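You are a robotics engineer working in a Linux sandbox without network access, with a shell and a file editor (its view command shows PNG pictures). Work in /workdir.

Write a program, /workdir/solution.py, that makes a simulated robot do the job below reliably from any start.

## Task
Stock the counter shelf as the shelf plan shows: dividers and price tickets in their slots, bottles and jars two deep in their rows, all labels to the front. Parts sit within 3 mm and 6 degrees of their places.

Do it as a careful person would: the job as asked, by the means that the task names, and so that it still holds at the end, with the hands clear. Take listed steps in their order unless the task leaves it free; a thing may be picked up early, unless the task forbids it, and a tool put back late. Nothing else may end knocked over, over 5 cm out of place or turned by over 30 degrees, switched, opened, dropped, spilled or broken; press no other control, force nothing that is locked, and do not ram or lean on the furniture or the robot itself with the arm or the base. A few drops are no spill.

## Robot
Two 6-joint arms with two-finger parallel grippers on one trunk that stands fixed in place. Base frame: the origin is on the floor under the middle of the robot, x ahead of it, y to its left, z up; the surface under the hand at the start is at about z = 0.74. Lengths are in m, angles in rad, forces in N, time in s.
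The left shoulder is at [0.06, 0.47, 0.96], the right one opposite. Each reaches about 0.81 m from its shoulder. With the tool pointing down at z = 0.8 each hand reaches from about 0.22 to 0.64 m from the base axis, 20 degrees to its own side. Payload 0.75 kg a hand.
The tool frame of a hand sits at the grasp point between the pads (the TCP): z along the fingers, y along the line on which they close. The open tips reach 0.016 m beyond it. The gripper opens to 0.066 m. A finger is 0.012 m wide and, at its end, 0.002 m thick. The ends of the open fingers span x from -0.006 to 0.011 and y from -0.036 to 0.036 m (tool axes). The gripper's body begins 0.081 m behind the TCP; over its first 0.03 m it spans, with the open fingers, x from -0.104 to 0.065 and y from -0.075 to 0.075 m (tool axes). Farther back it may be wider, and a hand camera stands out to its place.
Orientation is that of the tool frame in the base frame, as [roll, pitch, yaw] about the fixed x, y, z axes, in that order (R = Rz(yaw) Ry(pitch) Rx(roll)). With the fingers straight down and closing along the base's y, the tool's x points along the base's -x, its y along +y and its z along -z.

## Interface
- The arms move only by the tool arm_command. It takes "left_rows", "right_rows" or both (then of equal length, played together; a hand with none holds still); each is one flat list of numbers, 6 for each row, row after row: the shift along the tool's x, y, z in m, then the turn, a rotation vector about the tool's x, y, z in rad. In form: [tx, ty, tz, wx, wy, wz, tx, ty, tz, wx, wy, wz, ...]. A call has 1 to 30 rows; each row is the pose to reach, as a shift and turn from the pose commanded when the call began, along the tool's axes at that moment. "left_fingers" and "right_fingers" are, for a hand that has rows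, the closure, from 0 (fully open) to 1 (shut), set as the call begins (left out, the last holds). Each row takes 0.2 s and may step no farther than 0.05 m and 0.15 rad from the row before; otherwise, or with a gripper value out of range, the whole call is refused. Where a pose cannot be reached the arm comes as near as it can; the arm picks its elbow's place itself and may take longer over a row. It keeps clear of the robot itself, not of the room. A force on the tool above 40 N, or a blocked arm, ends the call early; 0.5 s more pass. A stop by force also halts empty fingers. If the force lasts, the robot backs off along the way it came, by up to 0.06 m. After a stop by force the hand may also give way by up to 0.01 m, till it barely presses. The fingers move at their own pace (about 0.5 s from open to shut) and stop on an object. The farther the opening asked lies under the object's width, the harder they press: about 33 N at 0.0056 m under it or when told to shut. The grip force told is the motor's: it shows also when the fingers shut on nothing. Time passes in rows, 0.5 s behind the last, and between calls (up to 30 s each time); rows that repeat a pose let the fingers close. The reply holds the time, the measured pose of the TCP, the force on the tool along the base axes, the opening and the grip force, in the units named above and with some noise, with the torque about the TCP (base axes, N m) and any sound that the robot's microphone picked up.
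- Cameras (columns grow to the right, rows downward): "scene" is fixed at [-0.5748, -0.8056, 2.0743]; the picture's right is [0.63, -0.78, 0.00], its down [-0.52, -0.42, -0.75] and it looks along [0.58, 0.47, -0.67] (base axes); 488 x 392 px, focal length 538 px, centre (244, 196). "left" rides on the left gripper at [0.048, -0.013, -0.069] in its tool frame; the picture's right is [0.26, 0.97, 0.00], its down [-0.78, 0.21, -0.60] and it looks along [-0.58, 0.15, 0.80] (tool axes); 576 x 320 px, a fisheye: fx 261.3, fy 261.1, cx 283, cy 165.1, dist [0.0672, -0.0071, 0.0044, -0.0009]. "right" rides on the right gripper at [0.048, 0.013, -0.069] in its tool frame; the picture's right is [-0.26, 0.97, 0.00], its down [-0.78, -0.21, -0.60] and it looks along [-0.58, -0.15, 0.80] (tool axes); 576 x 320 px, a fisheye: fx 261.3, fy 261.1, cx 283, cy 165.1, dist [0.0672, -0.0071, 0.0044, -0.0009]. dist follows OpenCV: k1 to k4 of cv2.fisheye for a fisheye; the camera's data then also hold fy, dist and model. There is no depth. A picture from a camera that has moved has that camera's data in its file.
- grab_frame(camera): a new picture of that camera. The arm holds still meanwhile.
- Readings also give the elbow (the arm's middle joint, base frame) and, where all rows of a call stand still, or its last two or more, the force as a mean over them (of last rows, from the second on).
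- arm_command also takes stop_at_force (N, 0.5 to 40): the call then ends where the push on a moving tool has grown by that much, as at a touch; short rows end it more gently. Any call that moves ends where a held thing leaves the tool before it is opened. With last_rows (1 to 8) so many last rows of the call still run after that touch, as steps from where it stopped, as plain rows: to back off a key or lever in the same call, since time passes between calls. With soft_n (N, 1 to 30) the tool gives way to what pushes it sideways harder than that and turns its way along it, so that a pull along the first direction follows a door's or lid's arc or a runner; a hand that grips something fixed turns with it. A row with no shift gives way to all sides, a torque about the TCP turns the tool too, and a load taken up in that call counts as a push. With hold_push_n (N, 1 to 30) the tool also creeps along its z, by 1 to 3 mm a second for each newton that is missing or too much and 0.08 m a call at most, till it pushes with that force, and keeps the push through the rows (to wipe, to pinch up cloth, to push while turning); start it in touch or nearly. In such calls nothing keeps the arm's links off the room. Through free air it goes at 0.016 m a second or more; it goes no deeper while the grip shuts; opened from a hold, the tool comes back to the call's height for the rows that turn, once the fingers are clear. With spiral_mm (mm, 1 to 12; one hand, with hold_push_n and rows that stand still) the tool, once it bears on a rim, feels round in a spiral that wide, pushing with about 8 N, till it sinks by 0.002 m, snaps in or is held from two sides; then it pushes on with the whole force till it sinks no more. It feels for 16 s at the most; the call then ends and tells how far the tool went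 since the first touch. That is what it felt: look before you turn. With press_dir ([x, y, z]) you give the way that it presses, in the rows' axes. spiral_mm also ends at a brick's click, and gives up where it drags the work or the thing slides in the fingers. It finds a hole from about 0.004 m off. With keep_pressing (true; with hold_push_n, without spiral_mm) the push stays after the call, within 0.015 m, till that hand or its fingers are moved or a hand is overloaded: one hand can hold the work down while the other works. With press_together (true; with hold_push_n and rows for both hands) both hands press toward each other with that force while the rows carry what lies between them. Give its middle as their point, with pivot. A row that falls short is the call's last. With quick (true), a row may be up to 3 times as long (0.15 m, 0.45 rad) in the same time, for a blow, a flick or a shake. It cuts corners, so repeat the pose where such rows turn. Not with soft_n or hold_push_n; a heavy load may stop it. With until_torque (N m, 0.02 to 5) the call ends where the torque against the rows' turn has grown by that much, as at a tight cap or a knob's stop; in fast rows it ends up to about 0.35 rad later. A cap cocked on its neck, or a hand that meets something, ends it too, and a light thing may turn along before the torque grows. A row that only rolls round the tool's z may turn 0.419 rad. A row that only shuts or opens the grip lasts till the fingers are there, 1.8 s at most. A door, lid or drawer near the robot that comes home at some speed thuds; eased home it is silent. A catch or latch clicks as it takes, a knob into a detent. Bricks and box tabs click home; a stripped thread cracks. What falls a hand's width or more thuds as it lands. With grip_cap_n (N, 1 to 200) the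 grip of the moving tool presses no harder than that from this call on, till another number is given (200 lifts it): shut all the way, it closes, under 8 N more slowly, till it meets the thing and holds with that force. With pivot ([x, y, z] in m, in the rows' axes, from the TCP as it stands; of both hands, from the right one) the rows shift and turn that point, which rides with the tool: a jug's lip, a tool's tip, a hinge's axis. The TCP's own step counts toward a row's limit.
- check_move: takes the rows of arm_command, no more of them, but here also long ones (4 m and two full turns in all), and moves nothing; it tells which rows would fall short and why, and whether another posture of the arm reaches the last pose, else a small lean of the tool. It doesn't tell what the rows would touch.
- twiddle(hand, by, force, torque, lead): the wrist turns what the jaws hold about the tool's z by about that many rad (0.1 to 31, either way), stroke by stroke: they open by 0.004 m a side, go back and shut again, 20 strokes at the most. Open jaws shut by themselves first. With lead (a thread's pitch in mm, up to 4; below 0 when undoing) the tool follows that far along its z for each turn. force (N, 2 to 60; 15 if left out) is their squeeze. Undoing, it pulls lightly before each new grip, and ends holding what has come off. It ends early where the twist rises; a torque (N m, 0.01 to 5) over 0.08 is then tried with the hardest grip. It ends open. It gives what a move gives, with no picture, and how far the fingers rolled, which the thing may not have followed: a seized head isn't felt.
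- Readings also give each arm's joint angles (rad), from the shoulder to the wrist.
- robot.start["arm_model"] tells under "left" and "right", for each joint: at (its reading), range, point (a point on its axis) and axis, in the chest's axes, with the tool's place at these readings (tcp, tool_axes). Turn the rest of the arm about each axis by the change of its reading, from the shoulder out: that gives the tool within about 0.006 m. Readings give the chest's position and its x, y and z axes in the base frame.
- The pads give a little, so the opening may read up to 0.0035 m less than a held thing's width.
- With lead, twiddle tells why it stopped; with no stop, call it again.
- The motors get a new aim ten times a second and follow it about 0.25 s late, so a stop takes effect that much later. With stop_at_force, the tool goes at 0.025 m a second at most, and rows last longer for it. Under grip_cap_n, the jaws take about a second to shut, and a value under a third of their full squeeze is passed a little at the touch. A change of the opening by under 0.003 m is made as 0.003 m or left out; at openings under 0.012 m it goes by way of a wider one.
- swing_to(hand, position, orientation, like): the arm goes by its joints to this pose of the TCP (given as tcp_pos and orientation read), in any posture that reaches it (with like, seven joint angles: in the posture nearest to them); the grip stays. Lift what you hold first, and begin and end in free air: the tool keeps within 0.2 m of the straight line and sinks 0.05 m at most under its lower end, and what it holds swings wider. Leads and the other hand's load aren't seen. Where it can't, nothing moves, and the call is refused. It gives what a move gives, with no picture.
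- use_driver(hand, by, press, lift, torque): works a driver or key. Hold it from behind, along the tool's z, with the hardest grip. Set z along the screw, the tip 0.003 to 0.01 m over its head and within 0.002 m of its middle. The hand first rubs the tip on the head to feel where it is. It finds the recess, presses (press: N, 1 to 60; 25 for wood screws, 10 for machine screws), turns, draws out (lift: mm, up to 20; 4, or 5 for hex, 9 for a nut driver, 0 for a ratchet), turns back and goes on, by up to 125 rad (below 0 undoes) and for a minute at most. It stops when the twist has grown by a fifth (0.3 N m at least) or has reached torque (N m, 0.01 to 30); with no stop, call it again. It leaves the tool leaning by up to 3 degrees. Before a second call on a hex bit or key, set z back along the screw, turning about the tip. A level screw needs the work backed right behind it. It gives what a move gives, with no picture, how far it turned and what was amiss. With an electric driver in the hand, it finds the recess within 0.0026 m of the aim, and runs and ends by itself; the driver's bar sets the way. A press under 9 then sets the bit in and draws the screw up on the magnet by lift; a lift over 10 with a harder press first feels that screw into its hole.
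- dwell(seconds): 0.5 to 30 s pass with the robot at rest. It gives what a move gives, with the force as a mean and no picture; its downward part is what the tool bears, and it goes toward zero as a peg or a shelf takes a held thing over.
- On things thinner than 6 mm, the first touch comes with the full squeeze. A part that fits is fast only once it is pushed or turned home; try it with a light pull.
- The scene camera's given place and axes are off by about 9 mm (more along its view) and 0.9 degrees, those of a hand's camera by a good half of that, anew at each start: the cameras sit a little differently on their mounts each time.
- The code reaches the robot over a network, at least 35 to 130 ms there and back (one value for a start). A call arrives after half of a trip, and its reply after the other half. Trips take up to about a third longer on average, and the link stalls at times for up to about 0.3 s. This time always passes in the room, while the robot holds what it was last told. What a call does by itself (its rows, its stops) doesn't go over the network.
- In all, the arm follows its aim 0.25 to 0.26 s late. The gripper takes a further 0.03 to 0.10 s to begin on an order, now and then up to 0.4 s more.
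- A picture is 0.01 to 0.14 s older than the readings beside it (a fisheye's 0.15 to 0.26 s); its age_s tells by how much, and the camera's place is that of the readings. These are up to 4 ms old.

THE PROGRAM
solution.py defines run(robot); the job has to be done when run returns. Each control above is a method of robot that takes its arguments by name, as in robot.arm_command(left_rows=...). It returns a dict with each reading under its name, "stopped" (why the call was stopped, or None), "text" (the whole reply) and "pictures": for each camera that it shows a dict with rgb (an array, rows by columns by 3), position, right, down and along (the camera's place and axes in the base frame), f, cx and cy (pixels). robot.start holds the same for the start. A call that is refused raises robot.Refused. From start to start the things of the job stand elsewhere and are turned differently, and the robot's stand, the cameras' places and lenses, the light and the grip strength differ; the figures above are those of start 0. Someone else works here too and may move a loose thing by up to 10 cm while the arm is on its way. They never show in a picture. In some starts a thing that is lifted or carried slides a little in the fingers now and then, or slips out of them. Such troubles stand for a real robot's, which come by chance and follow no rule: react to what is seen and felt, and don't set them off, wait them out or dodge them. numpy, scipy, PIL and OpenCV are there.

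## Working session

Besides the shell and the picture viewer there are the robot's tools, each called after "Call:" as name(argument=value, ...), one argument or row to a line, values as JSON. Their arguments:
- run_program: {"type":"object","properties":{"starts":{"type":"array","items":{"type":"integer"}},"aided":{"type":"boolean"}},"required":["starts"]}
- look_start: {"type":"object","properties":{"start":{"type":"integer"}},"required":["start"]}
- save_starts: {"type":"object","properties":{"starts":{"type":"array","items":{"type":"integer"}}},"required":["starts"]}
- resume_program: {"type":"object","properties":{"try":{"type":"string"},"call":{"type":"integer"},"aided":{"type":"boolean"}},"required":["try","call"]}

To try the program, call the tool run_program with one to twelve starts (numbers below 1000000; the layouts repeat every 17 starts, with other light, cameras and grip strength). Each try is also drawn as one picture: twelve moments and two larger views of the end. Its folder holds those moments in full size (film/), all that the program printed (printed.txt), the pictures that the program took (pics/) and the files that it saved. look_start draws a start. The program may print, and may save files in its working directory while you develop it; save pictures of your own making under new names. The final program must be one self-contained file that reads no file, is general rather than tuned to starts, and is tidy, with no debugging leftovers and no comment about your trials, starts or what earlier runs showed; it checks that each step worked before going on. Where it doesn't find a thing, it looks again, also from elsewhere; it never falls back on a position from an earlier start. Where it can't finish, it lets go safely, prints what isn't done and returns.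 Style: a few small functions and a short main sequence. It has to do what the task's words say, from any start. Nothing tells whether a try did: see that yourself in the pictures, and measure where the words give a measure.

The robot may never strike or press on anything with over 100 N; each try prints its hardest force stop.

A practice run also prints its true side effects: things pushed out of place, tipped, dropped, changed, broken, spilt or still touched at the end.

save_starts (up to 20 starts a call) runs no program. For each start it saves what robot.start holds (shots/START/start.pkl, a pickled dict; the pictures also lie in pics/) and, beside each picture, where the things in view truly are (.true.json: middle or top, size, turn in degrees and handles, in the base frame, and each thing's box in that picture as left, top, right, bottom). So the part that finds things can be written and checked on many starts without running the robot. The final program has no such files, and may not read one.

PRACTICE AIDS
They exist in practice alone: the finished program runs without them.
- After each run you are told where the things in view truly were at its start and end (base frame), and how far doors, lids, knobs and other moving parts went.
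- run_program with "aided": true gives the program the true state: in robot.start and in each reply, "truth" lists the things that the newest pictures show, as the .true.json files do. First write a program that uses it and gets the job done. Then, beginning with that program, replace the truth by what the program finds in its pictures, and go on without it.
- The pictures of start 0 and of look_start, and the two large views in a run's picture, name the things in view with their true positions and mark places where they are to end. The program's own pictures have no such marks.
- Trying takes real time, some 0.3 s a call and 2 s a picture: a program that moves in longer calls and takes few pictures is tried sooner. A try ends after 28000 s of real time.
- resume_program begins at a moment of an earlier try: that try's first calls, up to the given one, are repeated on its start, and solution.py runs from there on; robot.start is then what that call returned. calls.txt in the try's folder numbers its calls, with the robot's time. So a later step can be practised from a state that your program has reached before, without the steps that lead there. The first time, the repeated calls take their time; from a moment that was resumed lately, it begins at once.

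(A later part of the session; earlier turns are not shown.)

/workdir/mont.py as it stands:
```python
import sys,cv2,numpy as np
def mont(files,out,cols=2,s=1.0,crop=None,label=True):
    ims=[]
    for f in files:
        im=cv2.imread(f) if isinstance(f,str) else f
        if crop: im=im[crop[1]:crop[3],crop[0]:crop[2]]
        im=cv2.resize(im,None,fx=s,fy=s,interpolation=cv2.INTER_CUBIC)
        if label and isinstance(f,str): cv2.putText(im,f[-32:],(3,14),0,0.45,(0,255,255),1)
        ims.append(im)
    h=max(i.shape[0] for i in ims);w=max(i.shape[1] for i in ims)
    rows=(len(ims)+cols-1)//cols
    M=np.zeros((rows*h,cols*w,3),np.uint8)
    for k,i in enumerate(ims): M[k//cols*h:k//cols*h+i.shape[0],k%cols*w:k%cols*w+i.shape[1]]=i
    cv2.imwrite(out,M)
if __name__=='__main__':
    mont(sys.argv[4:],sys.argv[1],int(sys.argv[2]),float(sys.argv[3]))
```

```bash
cd /workdir && cat src/h_plan.py src/i_moves.py
```

```text
# ---------------------------------------------------------------- choosing grasps

def backed_off(T):
    """The tool's pose before it takes a thing and after it has left it."""
    return shifted(T, .02 * Z - .042 * T[..., :3, 2])


def grasps_of(thing):
    """The grasps that keep the hand itself off a thing, and their costs, which are shaken up anew after each failure."""
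    grasps, costs = thing.grasps()
    costs = costs + np.random.default_rng(thing.failures).uniform(0, .2 * min(thing.failures, 3), len(costs))
    for side in (1, -1):
        points, radii = hand_balls(thing.OPENING, side)
        fit = gap(apply(grasps.reshape(len(costs), -1, 4, 4)[:, 0], points), radii, thing.solids(np.eye(4))) > .003
        grasps, costs = grasps[fit], costs[fit]
    return grasps, costs


def strain(arm, T, thing, solids):
    """How hard it is for the arm to take or leave a thing with each of these tool poses: 0 at ease, inf not at all."""
    q = arm.joints(np.array([T, backed_off(T), lifted(thing, T)]))
    ease = np.minimum((comfort(q).min(0) + .03) / .25, 1)
    for posture in q[:2]:
        fit = ease > 0
        ease[fit] = np.minimum(ease[fit], (arm.clearance(posture[fit], thing.OPENING, solids) - .002) / .01)
    return np.where(ease > 0, (1 - ease) ** 2, np.inf)


def lifted(thing, T):
    """A pose raised by as much as draws the thing clear of what it stands in."""
    return shifted(T, Z * thing.LIFT)


def can_carry(scene, arm, thing, grasp, goal):
    load, solids = type(thing)(inv(grasp)), FIXTURES + scene.goods(thing)
    lift = arm.upward(arm.joints(thing.T @ grasp), thing.LIFT, load)
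    return (smooth(lift) and arm.clearance(lift, thing.OPENING, solids).min() > .002
            and arm.route(lift[-1], arm.joints(lifted(thing, goal) @ grasp), solids, thing.OPENING, load) is not None)


def container_ratings(scene, arm, thing, T, costs):
    """For a container taken or left with each of these tool poses: the cost, the angles of the two joints that roll, the lean
    that an overloaded shoulder has to keep after taking it, and the lean with which it can be left."""
    q = arm.joints(np.array([T, lifted(thing, T)]))
    over, leans = arm.overload(q, thing), q[..., 1]
    cost = costs + strain(arm, T, thing, FIXTURES + scene.goods(thing)) + .4 * np.nan_to_num(over.max(0) + .5).clip(0)
    kept = np.where(over > 0, leans + .02, -np.inf).max(0)
    left = np.where((over[1] > 0) & (leans[0] < leans[1] - .003), np.nan, leans.min(0))
    return np.array([cost, q[0, ..., 3], q[0, ..., 5], kept, left], np.float32)


def plan_container(scene, thing, goal):
    """The arm, the grasp and the place for a container's next move. Where one move cannot turn the label far enough,
    it is set down on the way: where it or another stood, or on a free place of the shelf."""
    grasps, costs = grasps_of(thing)
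    solids, step = FIXTURES + scene.goods(thing), 2 * np.pi / TURNS
    needed = wrap(yaw_of(goal) - yaw_of(thing.T))
    steps = round(needed / step)
    rolled = (np.arange(TURNS)[:, None] + np.arange(TURNS)) % TURNS
    free = [p for p in (*lattice(ROWS, sum(LANES.values(), ()), [thing.SHELVED]), *scene.vacated) if scene.vacant(pose(p), thing)
            and np.linalg.norm(p - (goal[:3, 3], thing.T[:3, 3]), axis=1).min() > .01]
    start = upright(*thing.T[:3, 3], steps * step - needed)

    def ratings(T):
        return np.stack([container_ratings(scene, arm, thing, T @ grasps, costs[:, None]) for arm in scene.arms], 1)

    def moves(a, b):
        """Costs by turn, arm, tilt and roll, and heading. No joint can roll the long way round with the load upright."""
        b = np.moveaxis(b[..., rolled], 3, 1)
        fit = (abs(a[1] - b[1]) < np.pi) & (abs(a[2] - b[2]) < np.pi) & (b[4] > a[3]) & ((a[3] == -np.inf) | (a[1] * b[1] > 0))
        return np.where(fit, 1 + a[0] + b[0], np.inf)

    first, places, there = ratings(start), [], []
    for more in [goal[:3, 3]], [thing.T[:3, 3], *free]:
        places, there = places + more, there + [ratings(pose(p)) for p in more]
        hops = np.array([[moves(a, b).min((1, 2, 3)) for b in there] for a in there])
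        to_go = np.full((len(places), TURNS), np.inf)
        to_go[0, 0] = 0
        for _ in range(5):
            to_go = np.minimum(to_go, (hops[..., None] + to_go[:, rolled[-np.arange(TURNS)]]).min((1, 2)))
        total = np.array([moves(first, b) + rest[(steps - np.arange(TURNS)) % TURNS, None, None, None] for b, rest in zip(there, to_go)])
        for _ in range(30):
            place, by, hand, k, heading = np.unravel_index(total.argmin(), total.shape)
            if total.min() > (2.3 if len(places) == 1 else 99):
                break
            grasp = inv(thing.T) @ start @ grasps[k, heading]
            target = upright(*places[place], yaw_of(goal) + (by - steps) * step)
            if can_carry(scene, scene.arms[hand], thing, grasp, target):
                return scene.arms[hand], grasp, target
            total[place] += .1
            total[place, :, hand, k, np.arange(heading - 2, heading + 3) % TURNS] = np.inf
    raise Trouble(f'no hand can bring the {thing} to its place')


def entry(thing, slot, hold, dip):
    """The tool's pose that puts a plate's lower corner nearest to the fingers at the mouth of a slot, a little in from its end,
    with the plate dipped by this angle. Gives that corner in the tool frame, and the way toward that end."""
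    near = np.copysign(1, apply(inv(hold), PAD)[0])
    corner = np.array([near * thing.LENGTH / 2, 0, -thing.HEIGHT])
    tilted = pose(corner + (-near * thing.INSET, 0, thing.SUNK), turn(1, near * dip)) @ pose(-corner)
    return slot @ tilted @ inv(hold), apply(hold, corner), near * slot[:3, 0]


def slot_strain(scene, arm, thing, slot, grasps):
    entering = np.array([entry(thing, slot, inv(grasp), thing.DIP)[0] for grasp in grasps])
    return np.maximum(*(strain(arm, T, thing, FIXTURES + scene.goods(thing)) for T in (slot @ grasps, entering)))


def meeting_place(scene):
    """Where a plate goes from one hand to the other, in free air between the shoulders."""
    return upright(*(scene.arms[0].shoulder + scene.arms[1].shoulder)[:2] / 2 + (.27, 0), .95, -np.pi / 2)


def taking_costs(giver, q, thing, T, grasps, costs):
    """Add to the costs of the grasps what it takes the other hand to get hold of a plate at T, with the giver in the posture q."""
    fit, costs = costs < np.inf, costs.copy()
    costs[fit] += strain(giver.other, T @ grasps[fit], thing, giver.solids(q, thing.OPENING))
    return costs


def onward_costs(scene, arm, thing, place, passes, grasps, costs):
    """Add to the costs of the grasps what it takes to get a plate from this hand into its slot, with so many hand-overs."""
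    if not passes:
        return costs + np.min([slot_strain(scene, arm, thing, slot, grasps) for slot in thing.ways(place)], 0)
    meeting, (takes, later) = meeting_place(scene), grasps_of(thing)
    later = onward_costs(scene, arm.other, thing, place, passes - 1, takes, later)
    costs = costs + .3 + strain(arm, meeting @ grasps, thing, FIXTURES + scene.goods(thing))
    for k in np.flatnonzero(costs < np.inf):
        costs[k] += taking_costs(arm, arm.joints(meeting @ grasps[k]), thing, meeting, takes, later).min()
    return costs


def plan_plate(scene, thing, place):
    """The arm and the grasp with which to pick a plate up, unless it is held already, and how often to hand it over."""
    holder, best = scene.holder(thing), (np.inf,)
    for passes in range(3):
        for arm in [holder] if holder else scene.arms:
            if holder:
                grasps, costs = inv(arm.hold)[None], np.array([0. if passes else thing.failures - 1])
            else:
                grasps, costs = grasps_of(thing)
                costs = costs + strain(arm, thing.T @ grasps, thing, FIXTURES + scene.goods(thing))
            costs = onward_costs(scene, arm, thing, place, passes, grasps, costs)
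            best = min(best, (costs.min(), arm, grasps[costs.argmin()], passes), key=lambda plan: plan[0])
        if best[0] < .6 * (passes + 1):
            break
    if best[0] == np.inf:
        raise Trouble(f'no hand can bring the {thing} to its slot')
    return best[1:]


# ---------------------------------------------------------------- moves

LEVEL_TWISTS = lattice(*[np.linspace(-.008, .008, 17)] * 2, [0], [0], [0], np.radians(np.arange(-4, 5)))
PLANE_TWISTS = lattice(np.linspace(-.012, .012, 17), [0], np.linspace(-.012, .012, 17), [0], np.radians(np.arange(-10, 11)), [0])


def slid(hold, toward):
    """A hold after as much of the change toward another as a load can make by sliding and turning between the pads."""
    pad = pose(PAD)
    return nudge(pad, between(pad, toward @ inv(hold) @ pad) * (1, 0, 1, 0, 1, 0)) @ inv(pad) @ hold


def refine(scene, thing, views, frame=None):
    """Fit a thing's pose afresh: as one that stands, or as one that slides and turns in the xz plane of a frame."""
    solids, holder = UNDERFOOT + scene.goods(thing), scene.holder(thing)
    frame = holder.T @ pose(PAD) if holder else frame
    frame, twists, spread = (thing.T, LEVEL_TWISTS, thing.STANDING) if frame is None else (frame, PLANE_TWISTS, thing.HELD)
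    T, share = thing.track(views, solids, frame, spread, thing.search(views, solids, frame, twists))
    if share < .45:
        raise Trouble(f'the {thing} is not seen where it should be')
    if holder:
        hold = slid(holder.hold, inv(holder.T) @ T)
        if np.linalg.norm(thing.marks(hold) - thing.marks(holder.hold), axis=1).max() > thing.PLAY:
            holder.hold = hold
    thing.T = holder.T @ holder.hold if holder else T


def read_label(scene, thing, views):
    """Set a container's name and the turn about its axis from its label; in a hand, only if that turn is well off."""
    solids, holder = UNDERFOOT + scene.goods(thing), scene.holder(thing)
    if holder or not thing.label_read:
        thing.identify(views, solids)
    angle, score = thing.read_label(views, solids)
    if score > .72:
        thing.label_read = True
        if abs(angle) > .17 or not holder:
            thing.T = thing.T @ upright(0, 0, 0, angle)
            if holder:
                holder.hold = inv(holder.T) @ thing.T


def look_again(scene, thing, arm):
    """Pictures of a thing in or under this hand: the other hand's, and its own unless that shows the thing edge-on."""
    return [scene.anchored(hand.look()) for hand in (arm.other, arm)[:1 if isinstance(thing, Plate) else 2]]


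def inspect(scene, arm, place=None, tools=()):
    """Let the other hand look at the load from the side, and fit where it sits in the fingers. That hand keeps clear of
    the place where the load is to go, and of the tool poses that this will take."""
    thing, other = arm.load, arm.other
    later = thing.solids(place) + [solid for T in tools for solid in arm.solids(arm.joints(arm.drawn_in(T, .604)), thing.OPENING, ELBOW_ROOM)]
    side = arm.T[:3, 1] * np.sign(arm.T[:3, 1] @ (other.shoulder - thing.T[:3, 3] - .3 * X))
    toward = side + (-.5, 0, .5) + np.random.default_rng(thing.failures).normal(0, .35, 3) * bool(thing.failures)
    if not other.face(np.vstack([thing.marks(), thing.marks(place)[::2]]), toward, .1 + thing.HEIGHT / 2, scene.obstacles(other) + later):
        raise Trouble(f'the {other.name} arm finds no place to look from')
    views = look_again(scene, thing, arm)
    refine(scene, thing, views)
    return views


def take(scene, arm, thing, grasp):
    """Close a hand on a thing, after one more look from just before it if it stands free."""
    arm.grip(thing.OPENING)
    arm.go(arm.joints(backed_off(thing.T @ grasp)), scene.obstacles(arm, 0))
    if not scene.holder(thing):
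        refine(scene, thing, [arm.look()])
    arm.line(thing.T @ grasp)
    arm.settle(arm.target, PAD, (.0015, .0015, .003), 3)
    arm.grip(0)
    if not arm.holds(thing):
        raise Trouble(f'the {arm.name} hand has not caught the {thing}')
    arm.load, arm.hold = thing, slid(inv(grasp), inv(arm.T) @ thing.T)


def pick(scene, arm, thing, grasp):
    scene.park(arm.other)
    take(scene, arm, thing, grasp)
    arm.rise(thing.LIFT)


def carry(scene, arm, T):
    """Bring the load to this pose."""
    scene.park(arm.other)
    arm.go(arm.joints(T @ inv(arm.hold)), scene.obstacles(arm))


def release(arm, away=None):
    """Open a hand and draw it back, or shift it by away."""
    thing, arm.load, T = arm.load, None, arm.tool(arm.target)
    arm.grip(thing.OPENING)
    arm.line(arm.drawn_in(backed_off(T) if away is None else shifted(T, away), .604), .008)


def hand_over(scene, giver, place, passes):
    """Pass a plate to the other hand, which takes it as suits its slot and the hand-overs that are to follow."""
    thing, taker, (grasps, costs) = giver.load, giver.other, grasps_of(giver.load)
    carry(scene, giver, meeting_place(scene))
    inspect(scene, giver)
    costs = taking_costs(giver, giver.q, thing, thing.T, grasps, onward_costs(scene, taker, thing, place, passes, grasps, costs))
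    if costs.min() == np.inf:
        raise Trouble(f'the {taker.name} hand cannot take the {thing} over')
    take(scene, taker, thing, grasps[costs.argmin()])
    release(giver, .08 * giver.side * Y + .015 * Z)


def bear_down(arm, tool, point, deepest):
    """Lower a point of the tool frame through its place till it bears on something with a few newtons, or is this deep."""
    free = arm.miss(arm.target, point)[2]
    for depth in np.arange(-.001, deepest + .008, .0015):
        arm.follow([arm.raised(tool, -depth)])
        trailing = arm.miss(arm.target, point)[2]
        if trailing > max(free, 0) + .0025 or depth - trailing > deepest:
            break


def slide_in(arm, slot):
    """Lower one corner of a plate into a slot. If it lands on the rim, sweep it across with the arm's upright joint alone, which keeps
    the pressure on, till it drops in. Then draw it to the slot's end, lower the other corner and push. Tells whether it went in."""
    thing = arm.load
    tool, corner, along = entry(thing, slot, arm.hold, thing.DIP)
    axes, dip = np.array([along, slot[:3, 1], -Z]), thing.DIP * thing.LENGTH

    def corner_now():
        return axes @ (apply(arm.T, corner) - apply(tool, corner))

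    def move(to, pace=.002, tool=tool, pressing=False):
        arm.line(shifted(tool, to @ axes), pace, pressing)
        return corner_now()[2]

    arm.line(shifted(tool, Z * .01))
    arm.settle(arm.raised(tool, .003), corner, abs(slot[:3, :3]) @ (.002, .0007, .002), 3)
    bear_down(arm, tool, corner, .003)
    lever = axes[1] @ np.cross(Z, slot[:3, 3] - arm.shoulder) * -arm.side
    for aside in .002, -.002, .004, -.004:
        if corner_now()[2] < .002:
            arm.ease(arm.target + ((aside - corner_now()[1]) / lever, .001, 0, 0, 0, 0), .0008)
    along, aside, depth = corner_now()
    if depth < .001 or move((along, aside, .6 * dip + .001), pressing=True) < .0025:
        return False
    move((thing.INSET + .0025, aside, .6 * dip + .002))
    move((thing.INSET + .002, aside, dip + .003))
    move((thing.INSET + .001, aside, thing.SUNK + .004), .003, entry(thing, slot, arm.hold, 0)[0])
    return thing.off(slot) < 1


def insert(scene, arm, place):
    """Put the plate that a hand holds into its slot."""
    thing = arm.load
    slot = min(thing.ways(place), key=lambda slot: slot_strain(scene, arm, thing, slot, inv(arm.hold)[None])[0])
    for _ in range(3):
        carry(scene, arm, lifted(thing, slot))
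        seated = slot @ inv(arm.hold)
        inspect(scene, arm, slot, (entry(thing, slot, arm.hold, thing.DIP)[0], seated, backed_off(seated)))
        if slide_in(arm, slot):
            refine(scene, thing, look_again(scene, thing, arm))
            if thing.off(place) < 1:
                release(arm)
                return refine(scene, thing, look_again(scene, thing, arm), thing.T)
        arm.rise(thing.LIFT)
    raise Trouble(f'the {thing} does not go into its slot')


def touch_down(arm, tool, foot):
    """Lower a point of the tool frame onto the floor where this tool pose puts it, and rest it there."""
    arm.line(shifted(tool, Z * .014), .008)
    arm.settle(arm.raised(tool, .005), foot, (.001, .001, .003))
    for depth in .005, .008, .011:
        arm.ease(arm.raised(tool, -depth), .0015)
        if apply(arm.T, foot)[2] < apply(tool, foot)[2] + .002:
            break


def lower(arm, tool):
    """Stand the load down with this tool pose, again if its foot comes down amiss, and let go."""
    thing, foot = arm.load, apply(arm.hold, (0, 0, -arm.load.HEIGHT))
    place = apply(tool, foot)
    arm.line(lifted(thing, tool))
    for _ in range(3):
        touch_down(arm, tool, foot)
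        miss = (apply(arm.T, foot) - place) * (1, 1, 0)
        if np.linalg.norm(miss) < .0012:
            break
        tool = shifted(tool, -.5 * miss.clip(-.002, .002))
    standing = upright(*apply(arm.T, foot)[:2], thing.target[2, 3], yaw_of(thing.T))
    release(arm)
    thing.T = standing


def set_down(scene, arm, place):
    """Stand a container on a place, with its label turned as nearly as the arm can as the place asks."""
    thing = arm.load
    carry(scene, arm, lifted(thing, place))
    standing = place @ inv(arm.hold)
    read_label(scene, thing, inspect(scene, arm, place, (standing, backed_off(standing))))
    wrong = yaw_of(inv(place) @ thing.T) + np.radians(np.arange(-14, 15))
    tools = shifted(place, .001 * Z) @ pose((0, 0, 0), turn(2, wrong)) @ inv(arm.hold)
    leans = arm.joints(np.array([tools, lifted(thing, tools)]))[..., 1].min(0)
    unfit = (strain(arm, tools, thing, FIXTURES + scene.goods(thing)) > 1) | (arm.overload(arm.q, thing) > 0) & (leans < arm.target[1] - .01)
    lower(arm, tools[np.argmin(abs(wrap(wrong)) + unfit * (9 + abs(np.arange(-14, 15))))])
    views = look_again(scene, thing, arm)
    refine(scene, thing, views)
    read_label(scene, thing, views)


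def put_away(scene, arm):
    """Give up on a load: bring it over its place if that can be done, lower it till it bears, and let go."""
    thing = arm.load
    with suppress(Trouble):
        carry(scene, arm, lifted(thing, thing.target))
    while arm.T[2, 3] < arm.tool(arm.target)[2, 3] + .01:
        arm.line(shifted(arm.tool(arm.target), -.006 * Z), .003)
    release(arm)
```

```bash
cd /workdir && cat src/j_main.py dev/common.py dev/full.py dev/rec.py build.py
```

```text
# ---------------------------------------------------------------- the job

KINDS, STEPS_PER_THING, PATIENCE = (Divider, Ticket, Bottle, Jar), 7, 3


def next_place(scene, thing):
    for place in thing.places():
        if scene.vacant(place, thing):
            return place
    raise Trouble(f'no place is free for the {thing}')


def look_closely(scene, thing):
    """Fit a standing container and read its label, from as many sides as it takes."""
    arm = scene.nearest(thing.T[:3, 3])
    scene.park(arm.other)
    for toward in (-1, 0, .6), (-.7, -.7, .6), (-.7, .7, .6):
        if not thing.label_read and arm.face(thing.marks(), toward, .1 + thing.HEIGHT / 2, scene.obstacles(arm)):
            views = [arm.look()]
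            refine(scene, thing, views)
            read_label(scene, thing, views)


def move_plate(scene, thing):
    """Bring a divider or a ticket into its slot. Tells whether it sits there."""
    thing.target = next_place(scene, thing)
    if scene.holder(thing) or thing.off(thing.target) > 1:
        arm, grasp, passes = plan_plate(scene, thing, thing.target)
        if not arm.load:
            pick(scene, arm, thing, grasp)
        for left in reversed(range(passes)):
            hand_over(scene, scene.holder(thing), thing.target, left)
        insert(scene, scene.holder(thing), thing.target)
    return thing.off(thing.target) <= 1


def stands_right(scene, thing):
    """Whether a container stands well within what is allowed; less to spare is asked for with each move."""
    return thing.label_read and thing.off(next_place(scene, thing)) < min(.62 + .06 * thing.moves, .95)


def move_container(scene, thing):
    """Take a bottle or a jar one move toward its place. Tells whether it stands there."""
    if not scene.holder(thing):
        if not thing.label_read:
            look_closely(scene, thing)
        if stands_right(scene, thing):
            return True
        arm, grasp, thing.target = plan_container(scene, thing, next_place(scene, thing))
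        if not on_shelf(thing.T) and all(np.linalg.norm(p - thing.T[:3, 3]) > .02 for p in scene.vacated):
            scene.vacated.append(thing.T[:3, 3])
        pick(scene, arm, thing, grasp)
    set_down(scene, scene.holder(thing), thing.target)
    thing.moves += 1
    return stands_right(scene, thing)


def get_clear(scene, arm):
    """Bring a hand that may be in touch with something into free air. A hand that has lost its load opens."""
    if arm.load and not arm.holds(arm.load):
        arm.load = None
    if arm.load:
        arm.rise(max(arm.load.SHELVED + arm.load.LIFT - arm.load.T[2, 3], .015 * arm.stopped))
    elif arm.stopped or arm.clearance(arm.q, arm.opening, scene.goods()) < .008:
        arm.grip(min(arm.opening + .016, OPEN))
        arm.line(arm.drawn_in(backed_off(arm.tool(arm.target)), .604), .008)
    if arm.stopped:
        arm.swing(arm.q)


def recover(scene, thing, give_up):
    """After a step that did not work: keep the thing in the hand, or else count it as lost, so that it is looked for again."""
    for arm in sorted(scene.arms, key=lambda arm: arm.load is not None):
        with suppress(Trouble):
            get_clear(scene, arm)
            if arm.load and give_up:
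                put_away(scene, arm)
    for arm in scene.arms * 2:
        if not arm.load:
            with suppress(Trouble):
                get_clear(scene, arm)
                scene.park(arm)
    if thing and not scene.holder(thing):
        scene.lose(thing)


def next_thing(scene, kind, failures):
    """What is in a hand, else what is on the shelf but not yet right, else the front one in the supply; another after failures."""
    waiting = sorted((thing for thing in scene.known(kind) if not thing.stocked), key=lambda thing: thing.T[0, 3] - on_shelf(thing.T))
    choice = [thing for thing in waiting if scene.holder(thing)] or waiting
    return choice[failures // 2 % len(choice)] if choice else None


def stock(scene, kind):
    """Bring the things of one kind to their places, trying again in other ways whatever does not work."""
    failures, scene.vacated = 0, []
    for steps_left in reversed(range(kind.COUNT * STEPS_PER_THING)):
        thing = None
        try:
            if not any(arm.load for arm in scene.arms) and (failures or not next_thing(scene, kind, 0)):
                scene.search(kind)
            thing = next_thing(scene, kind, failures)
            if thing is None or failures > 2 * PATIENCE:
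                return
            thing.failures = failures
            thing.stocked = move_plate(scene, thing) if isinstance(thing, Plate) else move_container(scene, thing)
            failures *= not thing.stocked
        except Trouble as trouble:
            report(trouble)
            failures += 1
            recover(scene, thing, failures > PATIENCE or not steps_left)


def review(scene):
    """Look over the shelf once more from both sides; what is no longer as it was put has to be stocked again."""
    views = []
    for arm in scene.arms:
        scene.park(arm.other)
        marks = lattice((0, DEPTH / 2, DEPTH), np.linspace(-.06, .19, 6) * arm.side, (.82, .9))
        if arm.face(marks, (-.7, 0, 1), .26, scene.obstacles(arm)):
            views.append(scene.anchored(arm.look()))
    for thing in scene.known((Ticket, Container)):
        put = thing.T
        if thing.stocked and sum(len(thing.visible_edges(view, put, UNDERFOOT + scene.goods(thing))) for view in views) > 30:
            try:
                refine(scene, thing, views)
                thing.stocked = thing.label_read = thing.off(put) < 1.4
            except Trouble:
                scene.lose(thing)


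def report(trouble):
    print(trouble)


def run(robot):
    scene = Scene(robot)
    try:
        scene.prepare()
        for kind in KINDS:
            scene.survey(kind)
        for kind in KINDS:
            stock(scene, kind)
        review(scene)
        for kind in KINDS:
            stock(scene, kind)
        for arm in scene.arms:
            scene.park(arm)
    except Trouble as trouble:
        report(trouble)
        recover(scene, None, True)
    for kind in KINDS:
        left = kind.COUNT - sum(thing.stocked for thing in scene.known(kind))
        if left:
            print(f'Not done: {left} of the {kind.COUNT} {kind.__name__.lower()}s.')


rad = np.radians
SCENE = []


def mm(x):
    return ' '.join('%.1f' % (v * 1e3) for v in np.ravel(x))


def tw(x):
    return mm(x[:3]) + '/' + ' '.join('%.1f' % v for v in np.degrees(x[3:]))


def things_state():
    return [(type(t).__name__, t.name, t.T.copy()) for s in SCENE for t in s.things]


def hook(owner, name):
    def wrap_it(new):
        old = getattr(owner, name) if not isinstance(owner, dict) else owner[name]
        f = lambda *a, **k: new(old, *a, **k)
        owner.__setitem__(name, f) if isinstance(owner, dict) else setattr(owner, name, f)
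    return wrap_it


@hook(Scene, '__init__')
def _(old, self, robot):
    old(self, robot); SCENE[:] = [self]


@hook(Arm, 'look')
def _(old, self):
    import sys
    v = old(self); v.call = len(LOG) - 1
    names, f = [], sys._getframe()
    while f:
        if f.f_code.co_name not in ('_', '<lambda>', 'look_again', '<listcomp>'): names.append(f.f_code.co_name)
        f = f.f_back
    note('look', why=names[0], arm=arm_state(self), things=things_state())
    return v


@hook(Scene, 'prepare')
def _(old, self):
    old(self)
    for a in self.arms: note('cal', arm=arm_state(a))


@hook(Scene, 'sort_out')
def _(old, self, kind, views, count, middle, z):
    t = time.process_time(); out = old(self, kind, views, count, middle, z)
    note('sort', kind=kind.__name__, views=[v.call for v in views], count=count, things=things_state(), found=[(t.name, t.T.copy()) for t in out], cpu=time.process_time() - t)
    return out


def say(*a):
    note('say', text=' '.join(map(str, a)))


@hook(globals(), 'refine')
def _(old, scene, thing, views, frame=None):
    import sys
    h = scene.holder(thing); T0 = thing.T.copy(); why = sys._getframe(2).f_code.co_name
    rec = dict(why=why, kind=type(thing).__name__, name=thing.name, index=scene.things.index(thing), before=T0, views=[v.call for v in views], frame=frame,
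               holder=h and arm_state(h), things=things_state())
    try:
        old(scene, thing, views, frame)
    finally:
        note('refine', after=thing.T.copy(), share=SHARE[0], **rec)


SHARE = [0]


@hook(Thing, 'track')
def _(old, *a, **k):
    out = old(*a, **k); SHARE[0] = out[1]; return out


@hook(Container, 'read_label')
def _(old, self, views, solids=()):
    out = old(self, views, solids); note('label', kind=type(self).__name__, name=self.name, angle=out[0], score=out[1], T=self.T.copy(), views=[v.call for v in views]); return out


@hook(Arm, 'settle')
def _(old, self, target, point, within, tries=5):
    n = len(LOG); old(self, target, point, within, tries)
    note('settle', ok=np.linalg.norm(self.miss(target, point) / within) < 1, calls=len(LOG) - n, miss=self.miss(target, point), arm=arm_state(self), load=self.load and type(self.load).__name__)


@hook(Arm, 'follow')
def _(old, self, path, *a, **k):
    old(self, path, *a, **k); note('follow', name=self.name, q=self.q, target=self.target, command=self.command, heading=self.heading, bias=self.bias, load=self.load and type(self.load).__name__)


for _name in 'move_plate', 'move_container':
    @hook(globals(), _name)
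    def _(old, scene, thing):
        note('move', kind=type(thing).__name__, name=thing.name, T=thing.T.copy())
        ok = False
        try:
            ok = old(scene, thing); return ok
        finally:
            place = min(thing.places(), key=thing.off)
            note('moved', kind=type(thing).__name__, name=thing.name, T=thing.T.copy(), stocked=bool(ok), off=min(between(np.array(thing.ways(place)), thing.T), key=np.linalg.norm))


def report(trouble):
    note('say', text='TROUBLE %s @%s' % (trouble, '>'.join(f.name for f in traceback.extract_tb(trouble.__traceback__) if f.name not in ('_', '<lambda>', 'stock'))))
    if len([n for n in NOTES if n['tag'] == 'say' and n['text'].startswith('TROUBLE')]) < 4: print(len(LOG) - 1, str(trouble)[4:60])


@hook(globals(), 'slide_in')
def _(old, arm, slot):
    n = len(LOG); ok = old(arm, slot); say('slide', arm.name[0], ok, len(LOG) - n); return ok


@hook(globals(), 'pick')
def _(old, scene, arm, thing, grasp):
    T = thing.T @ grasp
    say('pick', arm.name[0], 'tilt %.0f heading %.0f' % (np.degrees(np.arccos(-T[2, 2])), np.degrees(np.arctan2(T[1, 2], T[0, 2]))), 'cam', 'under' if T[2, 0] < 0 else 'over')
    old(scene, arm, thing, grasp)
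_run = run


@recorded
def run(robot):
    try:
        _run(robot)
    finally:
        print(' '.join(n['kind'][0] + '-+'[int(n['stocked'])] for n in NOTES if n['tag'] == 'moved'))
        robot.grab_frame(camera='scene')
import pickle, traceback, time
np.set_printoptions(precision=4, suppress=True, linewidth=200)
LOG = []
NOTES = []


class Recorder:
    def __init__(self, robot):
        self.robot, self.start, self.Refused = robot, robot.start, robot.Refused
        self.keep('start', {}, robot.start)

    def keep(self, name, args, reply):
        r = dict(reply)
        r['pictures'] = {k: {a: b for a, b in p.items() if a != 'rgb'} for k, p in (reply.get('pictures') or {}).items()}
        LOG.append((name, args, r))

    def __getattr__(self, name):
        def call(**args):
            try:
                reply = getattr(self.robot, name)(**args)
            except self.robot.Refused as e:
                LOG.append((name, args, {'refused': str(e)}))
                raise
            self.keep(name, dict(args), reply)
            return reply
        return call


def note(tag, **what):
    NOTES.append(dict(what, tag=tag, call=len(LOG) - 1))


def arm_state(a, first=True):
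    if first:
        return dict(arm_state(a, False), partner=arm_state(a.other, False))
    return {k: np.copy(v) if isinstance(v, np.ndarray) else v for k, v in vars(a).items() if k in ('name', 'base', 'offset', 'mount', 'q', 'opening', 'command', 'heading', 'bias', 'target', 'hold')}


def recorded(main):
    def run(robot):
        try:
            main(Recorder(robot))
        except Exception:
            t = traceback.format_exc(); note("crash", text=t); print(t.strip().split("\n")[-1][:150])
        finally:
            pickle.dump((LOG, NOTES), open('log.pkl', 'wb'))
    return run

"""build.py [dev files...]: lib.py = src/*; solution.py = src/* (+ dev files)"""
import sys,glob
src=''.join(open(f).read() for f in sorted(glob.glob('/workdir/src/*.py')))
open('/workdir/lib.py','w').write(src)
if sys.argv[1:]==['final']: open('/workdir/solution.py','w').write(src)
elif sys.argv[1:]: open('/workdir/solution.py','w').write(src+'\n'+'\n'.join(open('/workdir/'+f).read() for f in sys.argv[1:]))
```

```bash
cd /workdir && diff -rq src tmp/src_021; ls runs | tail -12; cat tmp/ed.py; cat tl.py; cat tmp/h3.py; cat tmp/a1.py
```

```text
020_start58
020_start61
021_start68
021_start70
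021_start72
021_start73
021_start75
021_start78
021_start79
021_start80
021_start81
021_start84
def sub(f,a,b,n=1):
    f='/workdir/'+f;s=open(f).read(); assert a in s,(f,a); open(f,'w').write(s.replace(a,b,n))
def cut(f,start,end,new):
    "replace from start up to (not including) end; end None = end of file"
    f='/workdir/'+f;s=open(f).read();i=s.index(start);j=len(s) if end is None else s.index(end,i+1);open(f,'w').write(s[:i]+new+s[j:])
"tl.py run [first last]: timeline"
import sys
from off import *
r=Run(sys.argv[1]);a,b=([int(x) for x in sys.argv[2:4]]+[99999] if sys.argv[2:] else [0,99999])[:2]
for n in r.notes:
    c=n['call'];t=n['tag']
    if not a<=c<=b: continue
    if t=='move': print('==',c,n['kind'],n['name'],mm(n['T'][:3,3]))
    elif t=='moved': print(' =>',c,n['stocked'],tw(n['off']))
    elif t=='refine':
        tr=truth_at(r,c,n['kind'],n['after'])
        print('  ',c,n['why'][:8],'%.2f'%n['share'],'d',tw(between(n['before'],n['after'])),'| err %s %.1f'%(mm(tr[0]),tr[1]) if tr else '')
    elif t=='label': print('  ',c,'label',n['name'],'%.0f %.2f'%(np.degrees(n['angle']),n['score']))
    elif t=='settle': print('  ',c,'settle',n['arm']['name'][0],n['ok'],n['calls'],mm(n['miss']))
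    elif t=='sort': print('  ',c,'sort',n['kind'],len(n['views']),[x and x[:3] for x,_ in n['found']])
    elif t=='say': print('  ',c,'*',n['text'])
    elif t=='crash': print(n['text'][-int(os.environ.get('TB',300)):])
"last touch-down: model foot in the air, after each press; the truth"
import sys;sys.path.insert(0,'/workdir')
from off import *
R=[];import collections;N=collections.Counter()
for d in sorted(glob.glob('/workdir/runs/'+sys.argv[1])):
    r=Run(d);st=None
    for n in r.notes:
        if n['tag']=='move': st=None;ns=0
        if n['tag']=='settle' and n['load'] in('Jar','Bottle'): st=n;ns+=1;fol=[]
        if n['tag']=='follow' and st and n['load']: fol.append(n)
        if n['tag']=='refine' and n['why']=='set_down' and st:
            tr=truth_at(r,n['call'],n['kind'],n['after']);N[n['kind'][0],ns]+=1
            if not tr or np.linalg.norm(tr[0])>.012 or not on_shelf(n['after']): continue
            k=KINDS[n['kind']];a=r.arm(st['arm']);foot=apply(a.hold,(0,0,-k.HEIGHT));true=n['after'][:3,3]-tr[0]
            u=unit((true-a.shoulder)*(1,1,0));A=np.array([u,np.cross(Z,u),Z])
            goal=apply(a.tool(a.target),foot);low=apply(a.tool(a.target+np.eye(6)[1]*.001),foot);arc=(low-goal)/(low-goal)[2]
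            air=apply(a.T,foot);air_l=air-arc*(air[2]-FLOOR);goal=goal-arc*(goal[2]-FLOOR)
            end=apply(a.tool(fol[-1]['q']),foot);true[2]=FLOOR
            R.append((k is Jar,a.overload(a.q,k),len(fol),(air[2]-FLOOR)*1e3,*(A@(air_l-goal))[:2]*1e3,*(A@(end-air_l))*1e3,*(A@(true-air_l))[:2]*1e3,*(A@(true-end))[:2]*1e3,ns))
R=np.array(R);print(N)
for k in 0,1:
  for name,sel in('easy',R[:,1]<0),('over',R[:,1]>=0):
    x=R[(R[:,0]==k)&sel];print('BJ'[k],name,len(x),'presses,height | air miss | end-air | true-air | true-end | touches\n  ',x[:,2:].mean(0).round(2),'\n  ',x[:,2:].std(0).round(2))
"final container errors: truth, estimate at the last set-down, estimate in the review"
import sys;sys.path.insert(0,'/workdir')
from off import *
R=[]
for d in sorted(glob.glob('/workdir/runs/'+sys.argv[1])):
    r=Run(d);last={};rev={}
    for n in r.notes:
        if n['tag']=='refine' and n['kind'] in('Jar','Bottle'):
            key=tuple(np.round((n['after'][:2,3]-(.055,0))/(.07,.08)).astype(int))
            if n['why']=='set_down': last[key]=n
            if n['why']=='review': rev[key]=n
    line=[]
    for key,n in sorted(last.items()):
        P=np.array(key)*(.07,.08)+(.055,0)
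        if key[0] not in(0,1) or abs(key[1])>2: continue
        tr=truth_at(r,n['call'],n['kind'],n['after']);end=truth_at(r,len(r.log)-1,n['kind'],n['after'])
        if not tr or np.linalg.norm(tr[0])>.01: continue
        est=n['after'][:2,3]-P;true=est-tr[0][:2];dead=n['before'][:2,3]-P;fin=est-end[0][:2] if np.linalg.norm(end[0])<.01 else true
        rv=rev[key]['after'][:2,3]-P-fin if key in rev else np.full(2,np.nan)
        R.append((n['kind']=='Jar',*true,*(est-true),*(dead-true),*rv,*(fin-true)))
        if np.linalg.norm(fin)>.0021: line.append('%s%s@%d true %s est %s dead %s rev %s'%(n['kind'][0],key,n['call'],mm(fin),mm(est),mm(dead),mm(rv+fin)))
    print(d[-7:],*line,sep='\n    ')
R=np.array(R);R[:,1:]*=1e3
for k in 0,1:
    x=R[R[:,0]==k,1:];print('BJ'[k],len(x),'true, est err, dead err, review err, later shift\n mean',np.nanmean(x,0).round(2),'\n sd  ',np.nanstd(x,0).round(2))
```

```bash
cd /workdir; cat tmp/fake2.py; cat tmp/r1.py
```

```text
"whole flow on the kinematic fake, with perception stubbed"
from fake import *
def refine(scene,thing,views,frame=None): pass
lib.refine=refine;lib.read_label=lambda sc,t,v:setattr(t,'label_read',True)
def send2(self,commands,opening=None):
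    send(self,commands,opening)
    if opening==0: self.opening=CUR[0].GRIPPED
    FLOOR=self.load and (lib.FLOOR if on_shelf(self.load.T) else .744)
    if self.load and isinstance(self.load,Container) and self.load.T[2,3]-self.load.HEIGHT<FLOOR-1e-4:
        self.q=self.q-np.eye(6)[1]*(FLOOR-self.load.T[2,3]+self.load.HEIGHT)/np.hypot(*(self.T[:2,3]-self.shoulder[:2]));self.load.T=self.T@self.hold
Arm.send=send2;CUR=[0];otake=lib.take
def take(scene,arm,thing,grasp): CUR[0]=thing;print(arm.name[0]+('%d'%round(np.degrees(np.arccos(-(thing.T@grasp)[2,2]))/10)+'uo'[int((thing.T@grasp)[2,0]>0)] if isinstance(thing,Container) else ''),end='');otake(scene,arm,thing,grasp)
lib.take=take
orel=lib.release
def rel(arm,away=None):
    t=arm.load;orel(arm,away)
    if isinstance(t,Container) and os.environ.get('V'): print('>%d,%d,%d '%(*np.round(t.T[:2,3]*100),np.degrees(yaw_of(t.T))),end='')
lib.release=rel
oslide=lib.slide_in
def slide_in(arm,slot):
    oslide(arm,slot);arm.line(slot@inv(arm.hold));return True
lib.slide_in=slide_in
def report(t): raise t
lib.report=report
Scene.missing=lambda s,k:0
Scene.anchored=lambda s,v:v;Thing.visible_edges=lambda *a:[]
ofollow=Arm.follow;TILT=[0]
def follow(s,path,*a):
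    if isinstance(s.load,Container):
        TILT[0]=max(TILT[0],np.degrees(np.arccos((s.tool(np.array(path))@s.hold)[:,2,2].clip(-1,1))).max())
        P=np.vstack([s.target,path]);o=s.overload(P,s.load);keep=-9;worst=0
        for q,x in zip(P[:,1],o):
            worst=max(worst,keep-q);keep=max(keep,q) if x>.1 else -9
        why=sys._getframe(1);names=[]
        while why: names.append(why.f_code.co_name);why=why.f_back
        if worst>.012 and 'settle' not in names: print('[STALL %.3f over %.1f %s]'%(worst,o.max(),names[1:3]),end='')
        if names[1]=='rise' and o.max()>0: print('(%.1f)'%o.max(),end='')
        if names[1]=='touch_down' and names[0]=='ease' and o.max()>0: print('<%.1f>'%o.max(),end='')
    ofollow(s,path,*a)
Arm.follow=follow
for L in ([int(a) for a in sys.argv[1:]] or SH):
    sc,th=make(L);sc.things=th;t=time.time();print('L',L,end=': ')
    try:
        if os.environ.get('C'):
            for x in th:
                if isinstance(x,Plate): x.T=next_place(sc,x);x.stocked=True
        for kind in Divider,Ticket,Bottle,Jar: stock(sc,kind);print(end=' ')
        review(sc);[sc.park(a) for a in sc.arms]
    except Trouble as e:
        import traceback;print(e,[f.name for f in traceback.extract_tb(e.__traceback__)][2:],CUR[0],CUR[0].T[:3,3])
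    print(sum(x.stocked for x in th),len(th),'rows',sc.arms[0].robot.n,'%.0fs'%(time.time()-t),'tilt %.0f'%TILT[0],flush=True);TILT[0]=0
"review results"
import sys;sys.path.insert(0,'/workdir')
from off import *
for d in sorted(glob.glob('/workdir/runs/'+sys.argv[1])):
    r=Run(d);o=[]
    for n in r.tagged('refine'):
        if n['why']=='review':
            t=KINDS[n['kind']](n['after']);off=t.off(n['before'])
            o.append('%s%.0f/%.1f%s'%(n['kind'][0],n['share']*10,off,'!' if n['share']<.45 or off>1.4 else ''))
    print(d.split('start')[1],[n['call'] for n in r.tagged('look') if n['why']=='review'],' '.join(o))
```

```bash
cd /workdir && export OMP_NUM_THREADS=1 OPENBLAS_NUM_THREADS=1 && cat tmp/fake.py | head -50; cat off.py | head -90
```

```text
"kinematic fake robot: no pictures"
import sys;sys.path.insert(0,'/workdir')
from off import *
import lib,time
SH={0:(433,-27),1:(425,27),2:(428,-123),3:(432,69),4:(478,-123),5:(433,80),7:(477,-76),9:(432,74),10:(531,19),11:(532,31),13:(431,-77),14:(432,-21),16:(438,-75)}
SH.update({6:(426,21),8:(473,-29),12:(485,-21),15:(430,74)});SH=dict(sorted(SH.items()))
_r=Run('011_start2');OV={h:_r.view(_r.tagged('look',h)[-1]) for h in('left','right')}
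class Fake:
    Refused=ValueError
    def __init__(s): s.start=pickle.load(open('/workdir/shots/0/start.pkl','rb'));s.n=0
def send(self,commands,opening=None):
    assert not np.isnan(commands).any()
    self.robot.n+=len(commands);self.command=commands[-1];self.q=self.target
    if opening is not None: self.opening=opening
    if self.load: self.load.T=self.T@self.hold
def swing(self,q): self.q=self.command=self.target=q;self.stopped=False
Arm.send=send;Arm.swing=swing;Arm.look=lambda s:s.T@s.mount
def make(layout):
    sc=Scene(Fake());B=upright(-SH[layout][0]/1e3,-SH[layout][1]/1e3,0)
    for a in sc.arms: a.base=B;a.open_view=OV[a.name];a.swing(a.home())
    th=[]
    for t in truth(layout):
        k=[c for c in(Divider,Ticket,Bottle,Jar) if c.__name__.lower() in t['name']][0]
        T=B@upright(*t['centre'][:2],k.STORED,np.radians(t['yaw']))
        th.append(k(T,None if k is Divider else t['name'].split()[0]))
    J=[t for t in th if isinstance(t,Jar)];g=lambda n:sorted([t for t in J if t.name==n],key=lambda t:t.T[0,3])
    if len(J)==4:
        step=g('cheese')[0].T[:3,3]-g('herb')[0].T[:3,3]
        th+=[Jar(shifted(g('cheese')[0].T,step)@upright(0,0,0,-.8),'tandoori'),Jar(shifted(g('herb')[1].T,step),'cheese')]
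    return sc,th
if __name__=='__main__':
  for L in SH:
    sc,th=make(L);t=time.time()
    for kind in Ticket,Divider,Bottle,Jar:
        middle=np.mean([x.T[:3,3] for x in th if isinstance(x,kind)],0);print(kind.__name__[0],(middle*1e3).round().astype(int)[:2],end=' ')
        for toward in kind.SEEN_FROM:
            arm=sc.nearest(middle+.1*np.array(toward));sc.park(arm.other)
            try:
                T=arm.look_at(middle+lattice(np.linspace(-1,1,5),np.linspace(-1,1,7),[0])*kind.SPREAD,toward,.28,sc.obstacles(arm)+unsurveyed());d=T[:3,3]-middle
                print('%d/%d'%(np.linalg.norm(d)*100,np.degrees(np.arccos(unit(d)@unit(np.array(toward))))),end=' ')
            except Trouble as e: print('X',end=' ')
    print(L,sc.arms[0].robot.n,'%.1fs'%(time.time()-t))
_go=Arm.go
def go(self,goal,solids):
    try: _go(self,goal,solids)
    except Trouble:
        load=self.load and type(self.load)(self.hold)
        print('\n   ',self.target.round(2),goal.round(2),(self.clearance(np.array([self.target,goal]),self.opening,solids,load)*1e3).round(1),end=' ');raise
Arm.go=go
"""offline helpers"""
from lib import *
import pickle,glob,json,os
from mont import mont
np.set_printoptions(precision=4,suppress=True,linewidth=200)
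class NOBODY:
    solids=staticmethod(lambda:[])
class Run:
    def __init__(s,d):
        s.dir=d if d.startswith('/') else '/workdir/runs/'+d;s.log,s.notes=pickle.load(open(s.dir+'/log.pkl','rb'));s.start=s.log[0][2]
        files=sorted([f for f in glob.glob(s.dir+'/pics/*.png') if not os.path.basename(f).startswith('000')],key=lambda f:int(os.path.basename(f).split('_')[0]))
        calls=[i for i,l in enumerate(s.log) if l[0]=='grab_frame'];s.files=dict(zip(calls[::-1],files[::-1]))
    def picture(s,n,name):
        p=dict(s.log[n][2]['pictures'][name]);p['rgb']=cv2.imread(s.files[n])[...,::-1].copy();return p
    def arm(s,state):
        a=Arm(s,state['name']);vars(a).update({k:v for k,v in state.items() if k!='partner'});a.other=s.arm(state['partner']) if 'partner' in state else NOBODY;return a
    def view(s,note,key='arm'):
        a=s.fresh(s.arm(note[key]),note['call']);n=note['call']
        while a.name not in s.log[n][2].get('pictures',{}): n-=1
        v=View(s.picture(n,a.name),a);v.call=n;return v
    def fresh(s,a,n):
        while 'left_tcp_pos' not in s.log[n][2]: n-=1
        for x in a,a.other:
            if x is not NOBODY: x.read(s.log[n][2])
        return a
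    def tagged(s,tag,name=None): return [n for n in s.notes if n['tag']==tag and (name is None or n['arm']['name']==name)]
def bgr(v,s=1,gamma=1):
    im=(255*(v.rgb[...,::-1].clip(0,255)/255)**gamma).astype(np.uint8)
    return cv2.resize(im,None,fx=s,fy=s,interpolation=cv2.INTER_CUBIC) if s!=1 else np.ascontiguousarray(im)
def dots(im,uv,s=1,c=(0,255,0),r=1):
    for u in np.reshape(uv,(-1,2)): cv2.circle(im,tuple(np.int32((u+.5)*s).tolist()),r,c,-1)
    return im
def truth(start):
    T={}
    for f in glob.glob(f'/workdir/shots/{start%17}/pics/*.true.json'):
        for t in json.load(open(f))['things']: T[(t['name'],tuple(t['centre']))]=t
    return list(T.values())
def true_base(r):
    l,rr=[r.arm(r.tagged('cal',h)[-1]['arm']).shoulder for h in('left','right')]
    d=l-rr;yaw=np.arctan2(d[1],d[0])-np.pi/2;m=(l+rr)/2
    return upright(m[0],m[1],0,yaw)@pose((-.06,0,0))
def things(r,start,word):
    B=true_base(r);return [(t,B@upright(*t['centre'],np.radians(t['yaw']))) for t in truth(start) if word in t['name']]
def zoom(v,P,f=900,w=500,h=400,gamma=.7):
    "upright pinhole picture toward P; returns image and a projector"
    e=v.T[:3,3];z=unit(np.array(P)-e);x=np.cross(z,Z) if abs(z[2])<.97 else np.cross(z,X)*-1;x=unit(x);R=np.c_[x,np.cross(z,x),z]
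    g=np.stack(np.meshgrid((np.arange(w)-w/2)/f,(np.arange(h)-h/2)/f),-1);g=np.concatenate([g,np.ones((h,w,1))],-1)@R.T
    uv=v.project(e+g).astype(np.float32);im=cv2.remap(bgr(v,1,gamma),uv,None,cv2.INTER_CUBIC)
    def pr(Q):
        Q=(np.asarray(Q)-e)@R;return Q[...,:2]/Q[...,2:]*f+(w/2,h/2)
    return im,pr
SURVEYS={int(d.split('start')[1]):d for d in sorted(glob.glob('/workdir/runs/00[78]_start*'))}
def sheet(r,notes,out='/workdir/tmp/a.png',cols=4,s=1,crop=None,draw=None):
    ims=[]
    for n in notes:
        v=r.view(n);im=bgr(v,s,.75)
        if draw: draw(im,v,n)
        if crop: im=np.ascontiguousarray(im[crop[1]*s:crop[3]*s,crop[0]*s:crop[2]*s])
        cv2.putText(im,'%d %s'%(n['call'],n['tag']),(3,14),0,.5,(0,255,255),1);ims.append(im)
    mont(ims,out,cols)
def shelf_at(r):
    p=inv(true_base(r))[:2,3]*1e3;return np.array([np.round((p[0]-30)/50)*50+30,np.round((p[1]-25)/50)*50+25])/1e3
def mm(x): return ' '.join('%.1f'%(v*1e3) for v in np.ravel(x))
def tw(x): return mm(x[:3])+'/'+' '.join('%.1f'%v for v in np.degrees(x[3:]))
KINDS={k.__name__:k for k in(Divider,Ticket,Bottle,Jar)}
def truth_at(r,call,kind,T):
    "true pose (top middle, upright assumed) of the thing nearest to T at this call"
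    if not hasattr(r,'shelf'): r.shelf=shelf_at(r)
    L=r.log[call][2].get('truth')
    if not L: return None
    k=KINDS[kind];c=apply(T,(0,0,-k.HEIGHT/2));best=None
    for t in L:
        if kind.lower() in t['name']:
            p=np.array(t['centre'])-(*r.shelf,0)
            if best is None or np.linalg.norm(p-c)<np.linalg.norm(best[0]-c): best=p,t
    return best and (c-best[0],np.degrees(wrap(yaw_of(T)-np.radians(best[1]['yaw']))) if k is not Divider else np.degrees(wrap(2*(yaw_of(T)-np.radians(best[1]['yaw'])))/2),best[1])
def looks(r): return {n['call']:n for n in r.tagged('look')}
def mk(state): return [KINDS[k](T,n) for k,n,T in state]
def overlay(r,n,size=(450,340),which='after',gamma=.7):
    "zoomed pictures of a refine note, with the fitted edges"
    th=mk(n['things']);t=th.pop(n['index']);t.T=n[which];S=UNDERFOOT+[s for o in th for s in o.solids()];out=[];L=looks(r)
    for c in n['views']:
        v=r.view(L[c]);P=apply(t.T,(0,0,-t.HEIGHT/2));d=np.linalg.norm(P-v.T[:3,3])
        im,pr=zoom(v,P,min(size)*d/(max(t.HEIGHT,getattr(t,'LENGTH',0)*.8)+.04),*size,gamma)
        e=t.visible_edges(v,t.T,S)
        if len(e):
            uv,nr,st=find_edges(v,e,inv(t.T)@v.T,2);ok=(st>2.5)&(abs(((uv-v.project(apply(t.T,e[:,:3])))*nr).sum(1))<1.2)
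            dots(im,pr(apply(t.T,e[ok,:3]))-.5,1,(0,255,0),1);dots(im,pr(apply(t.T,e[~ok,:3]))-.5,1,(0,0,255),1)
        cv2.putText(im,'%d %s %s %.2f'%(c,L[c]['arm']['name'][0],n['why'],n['share']),(3,14),0,.5,(0,255,255),1);out.append(im)
    return out
```

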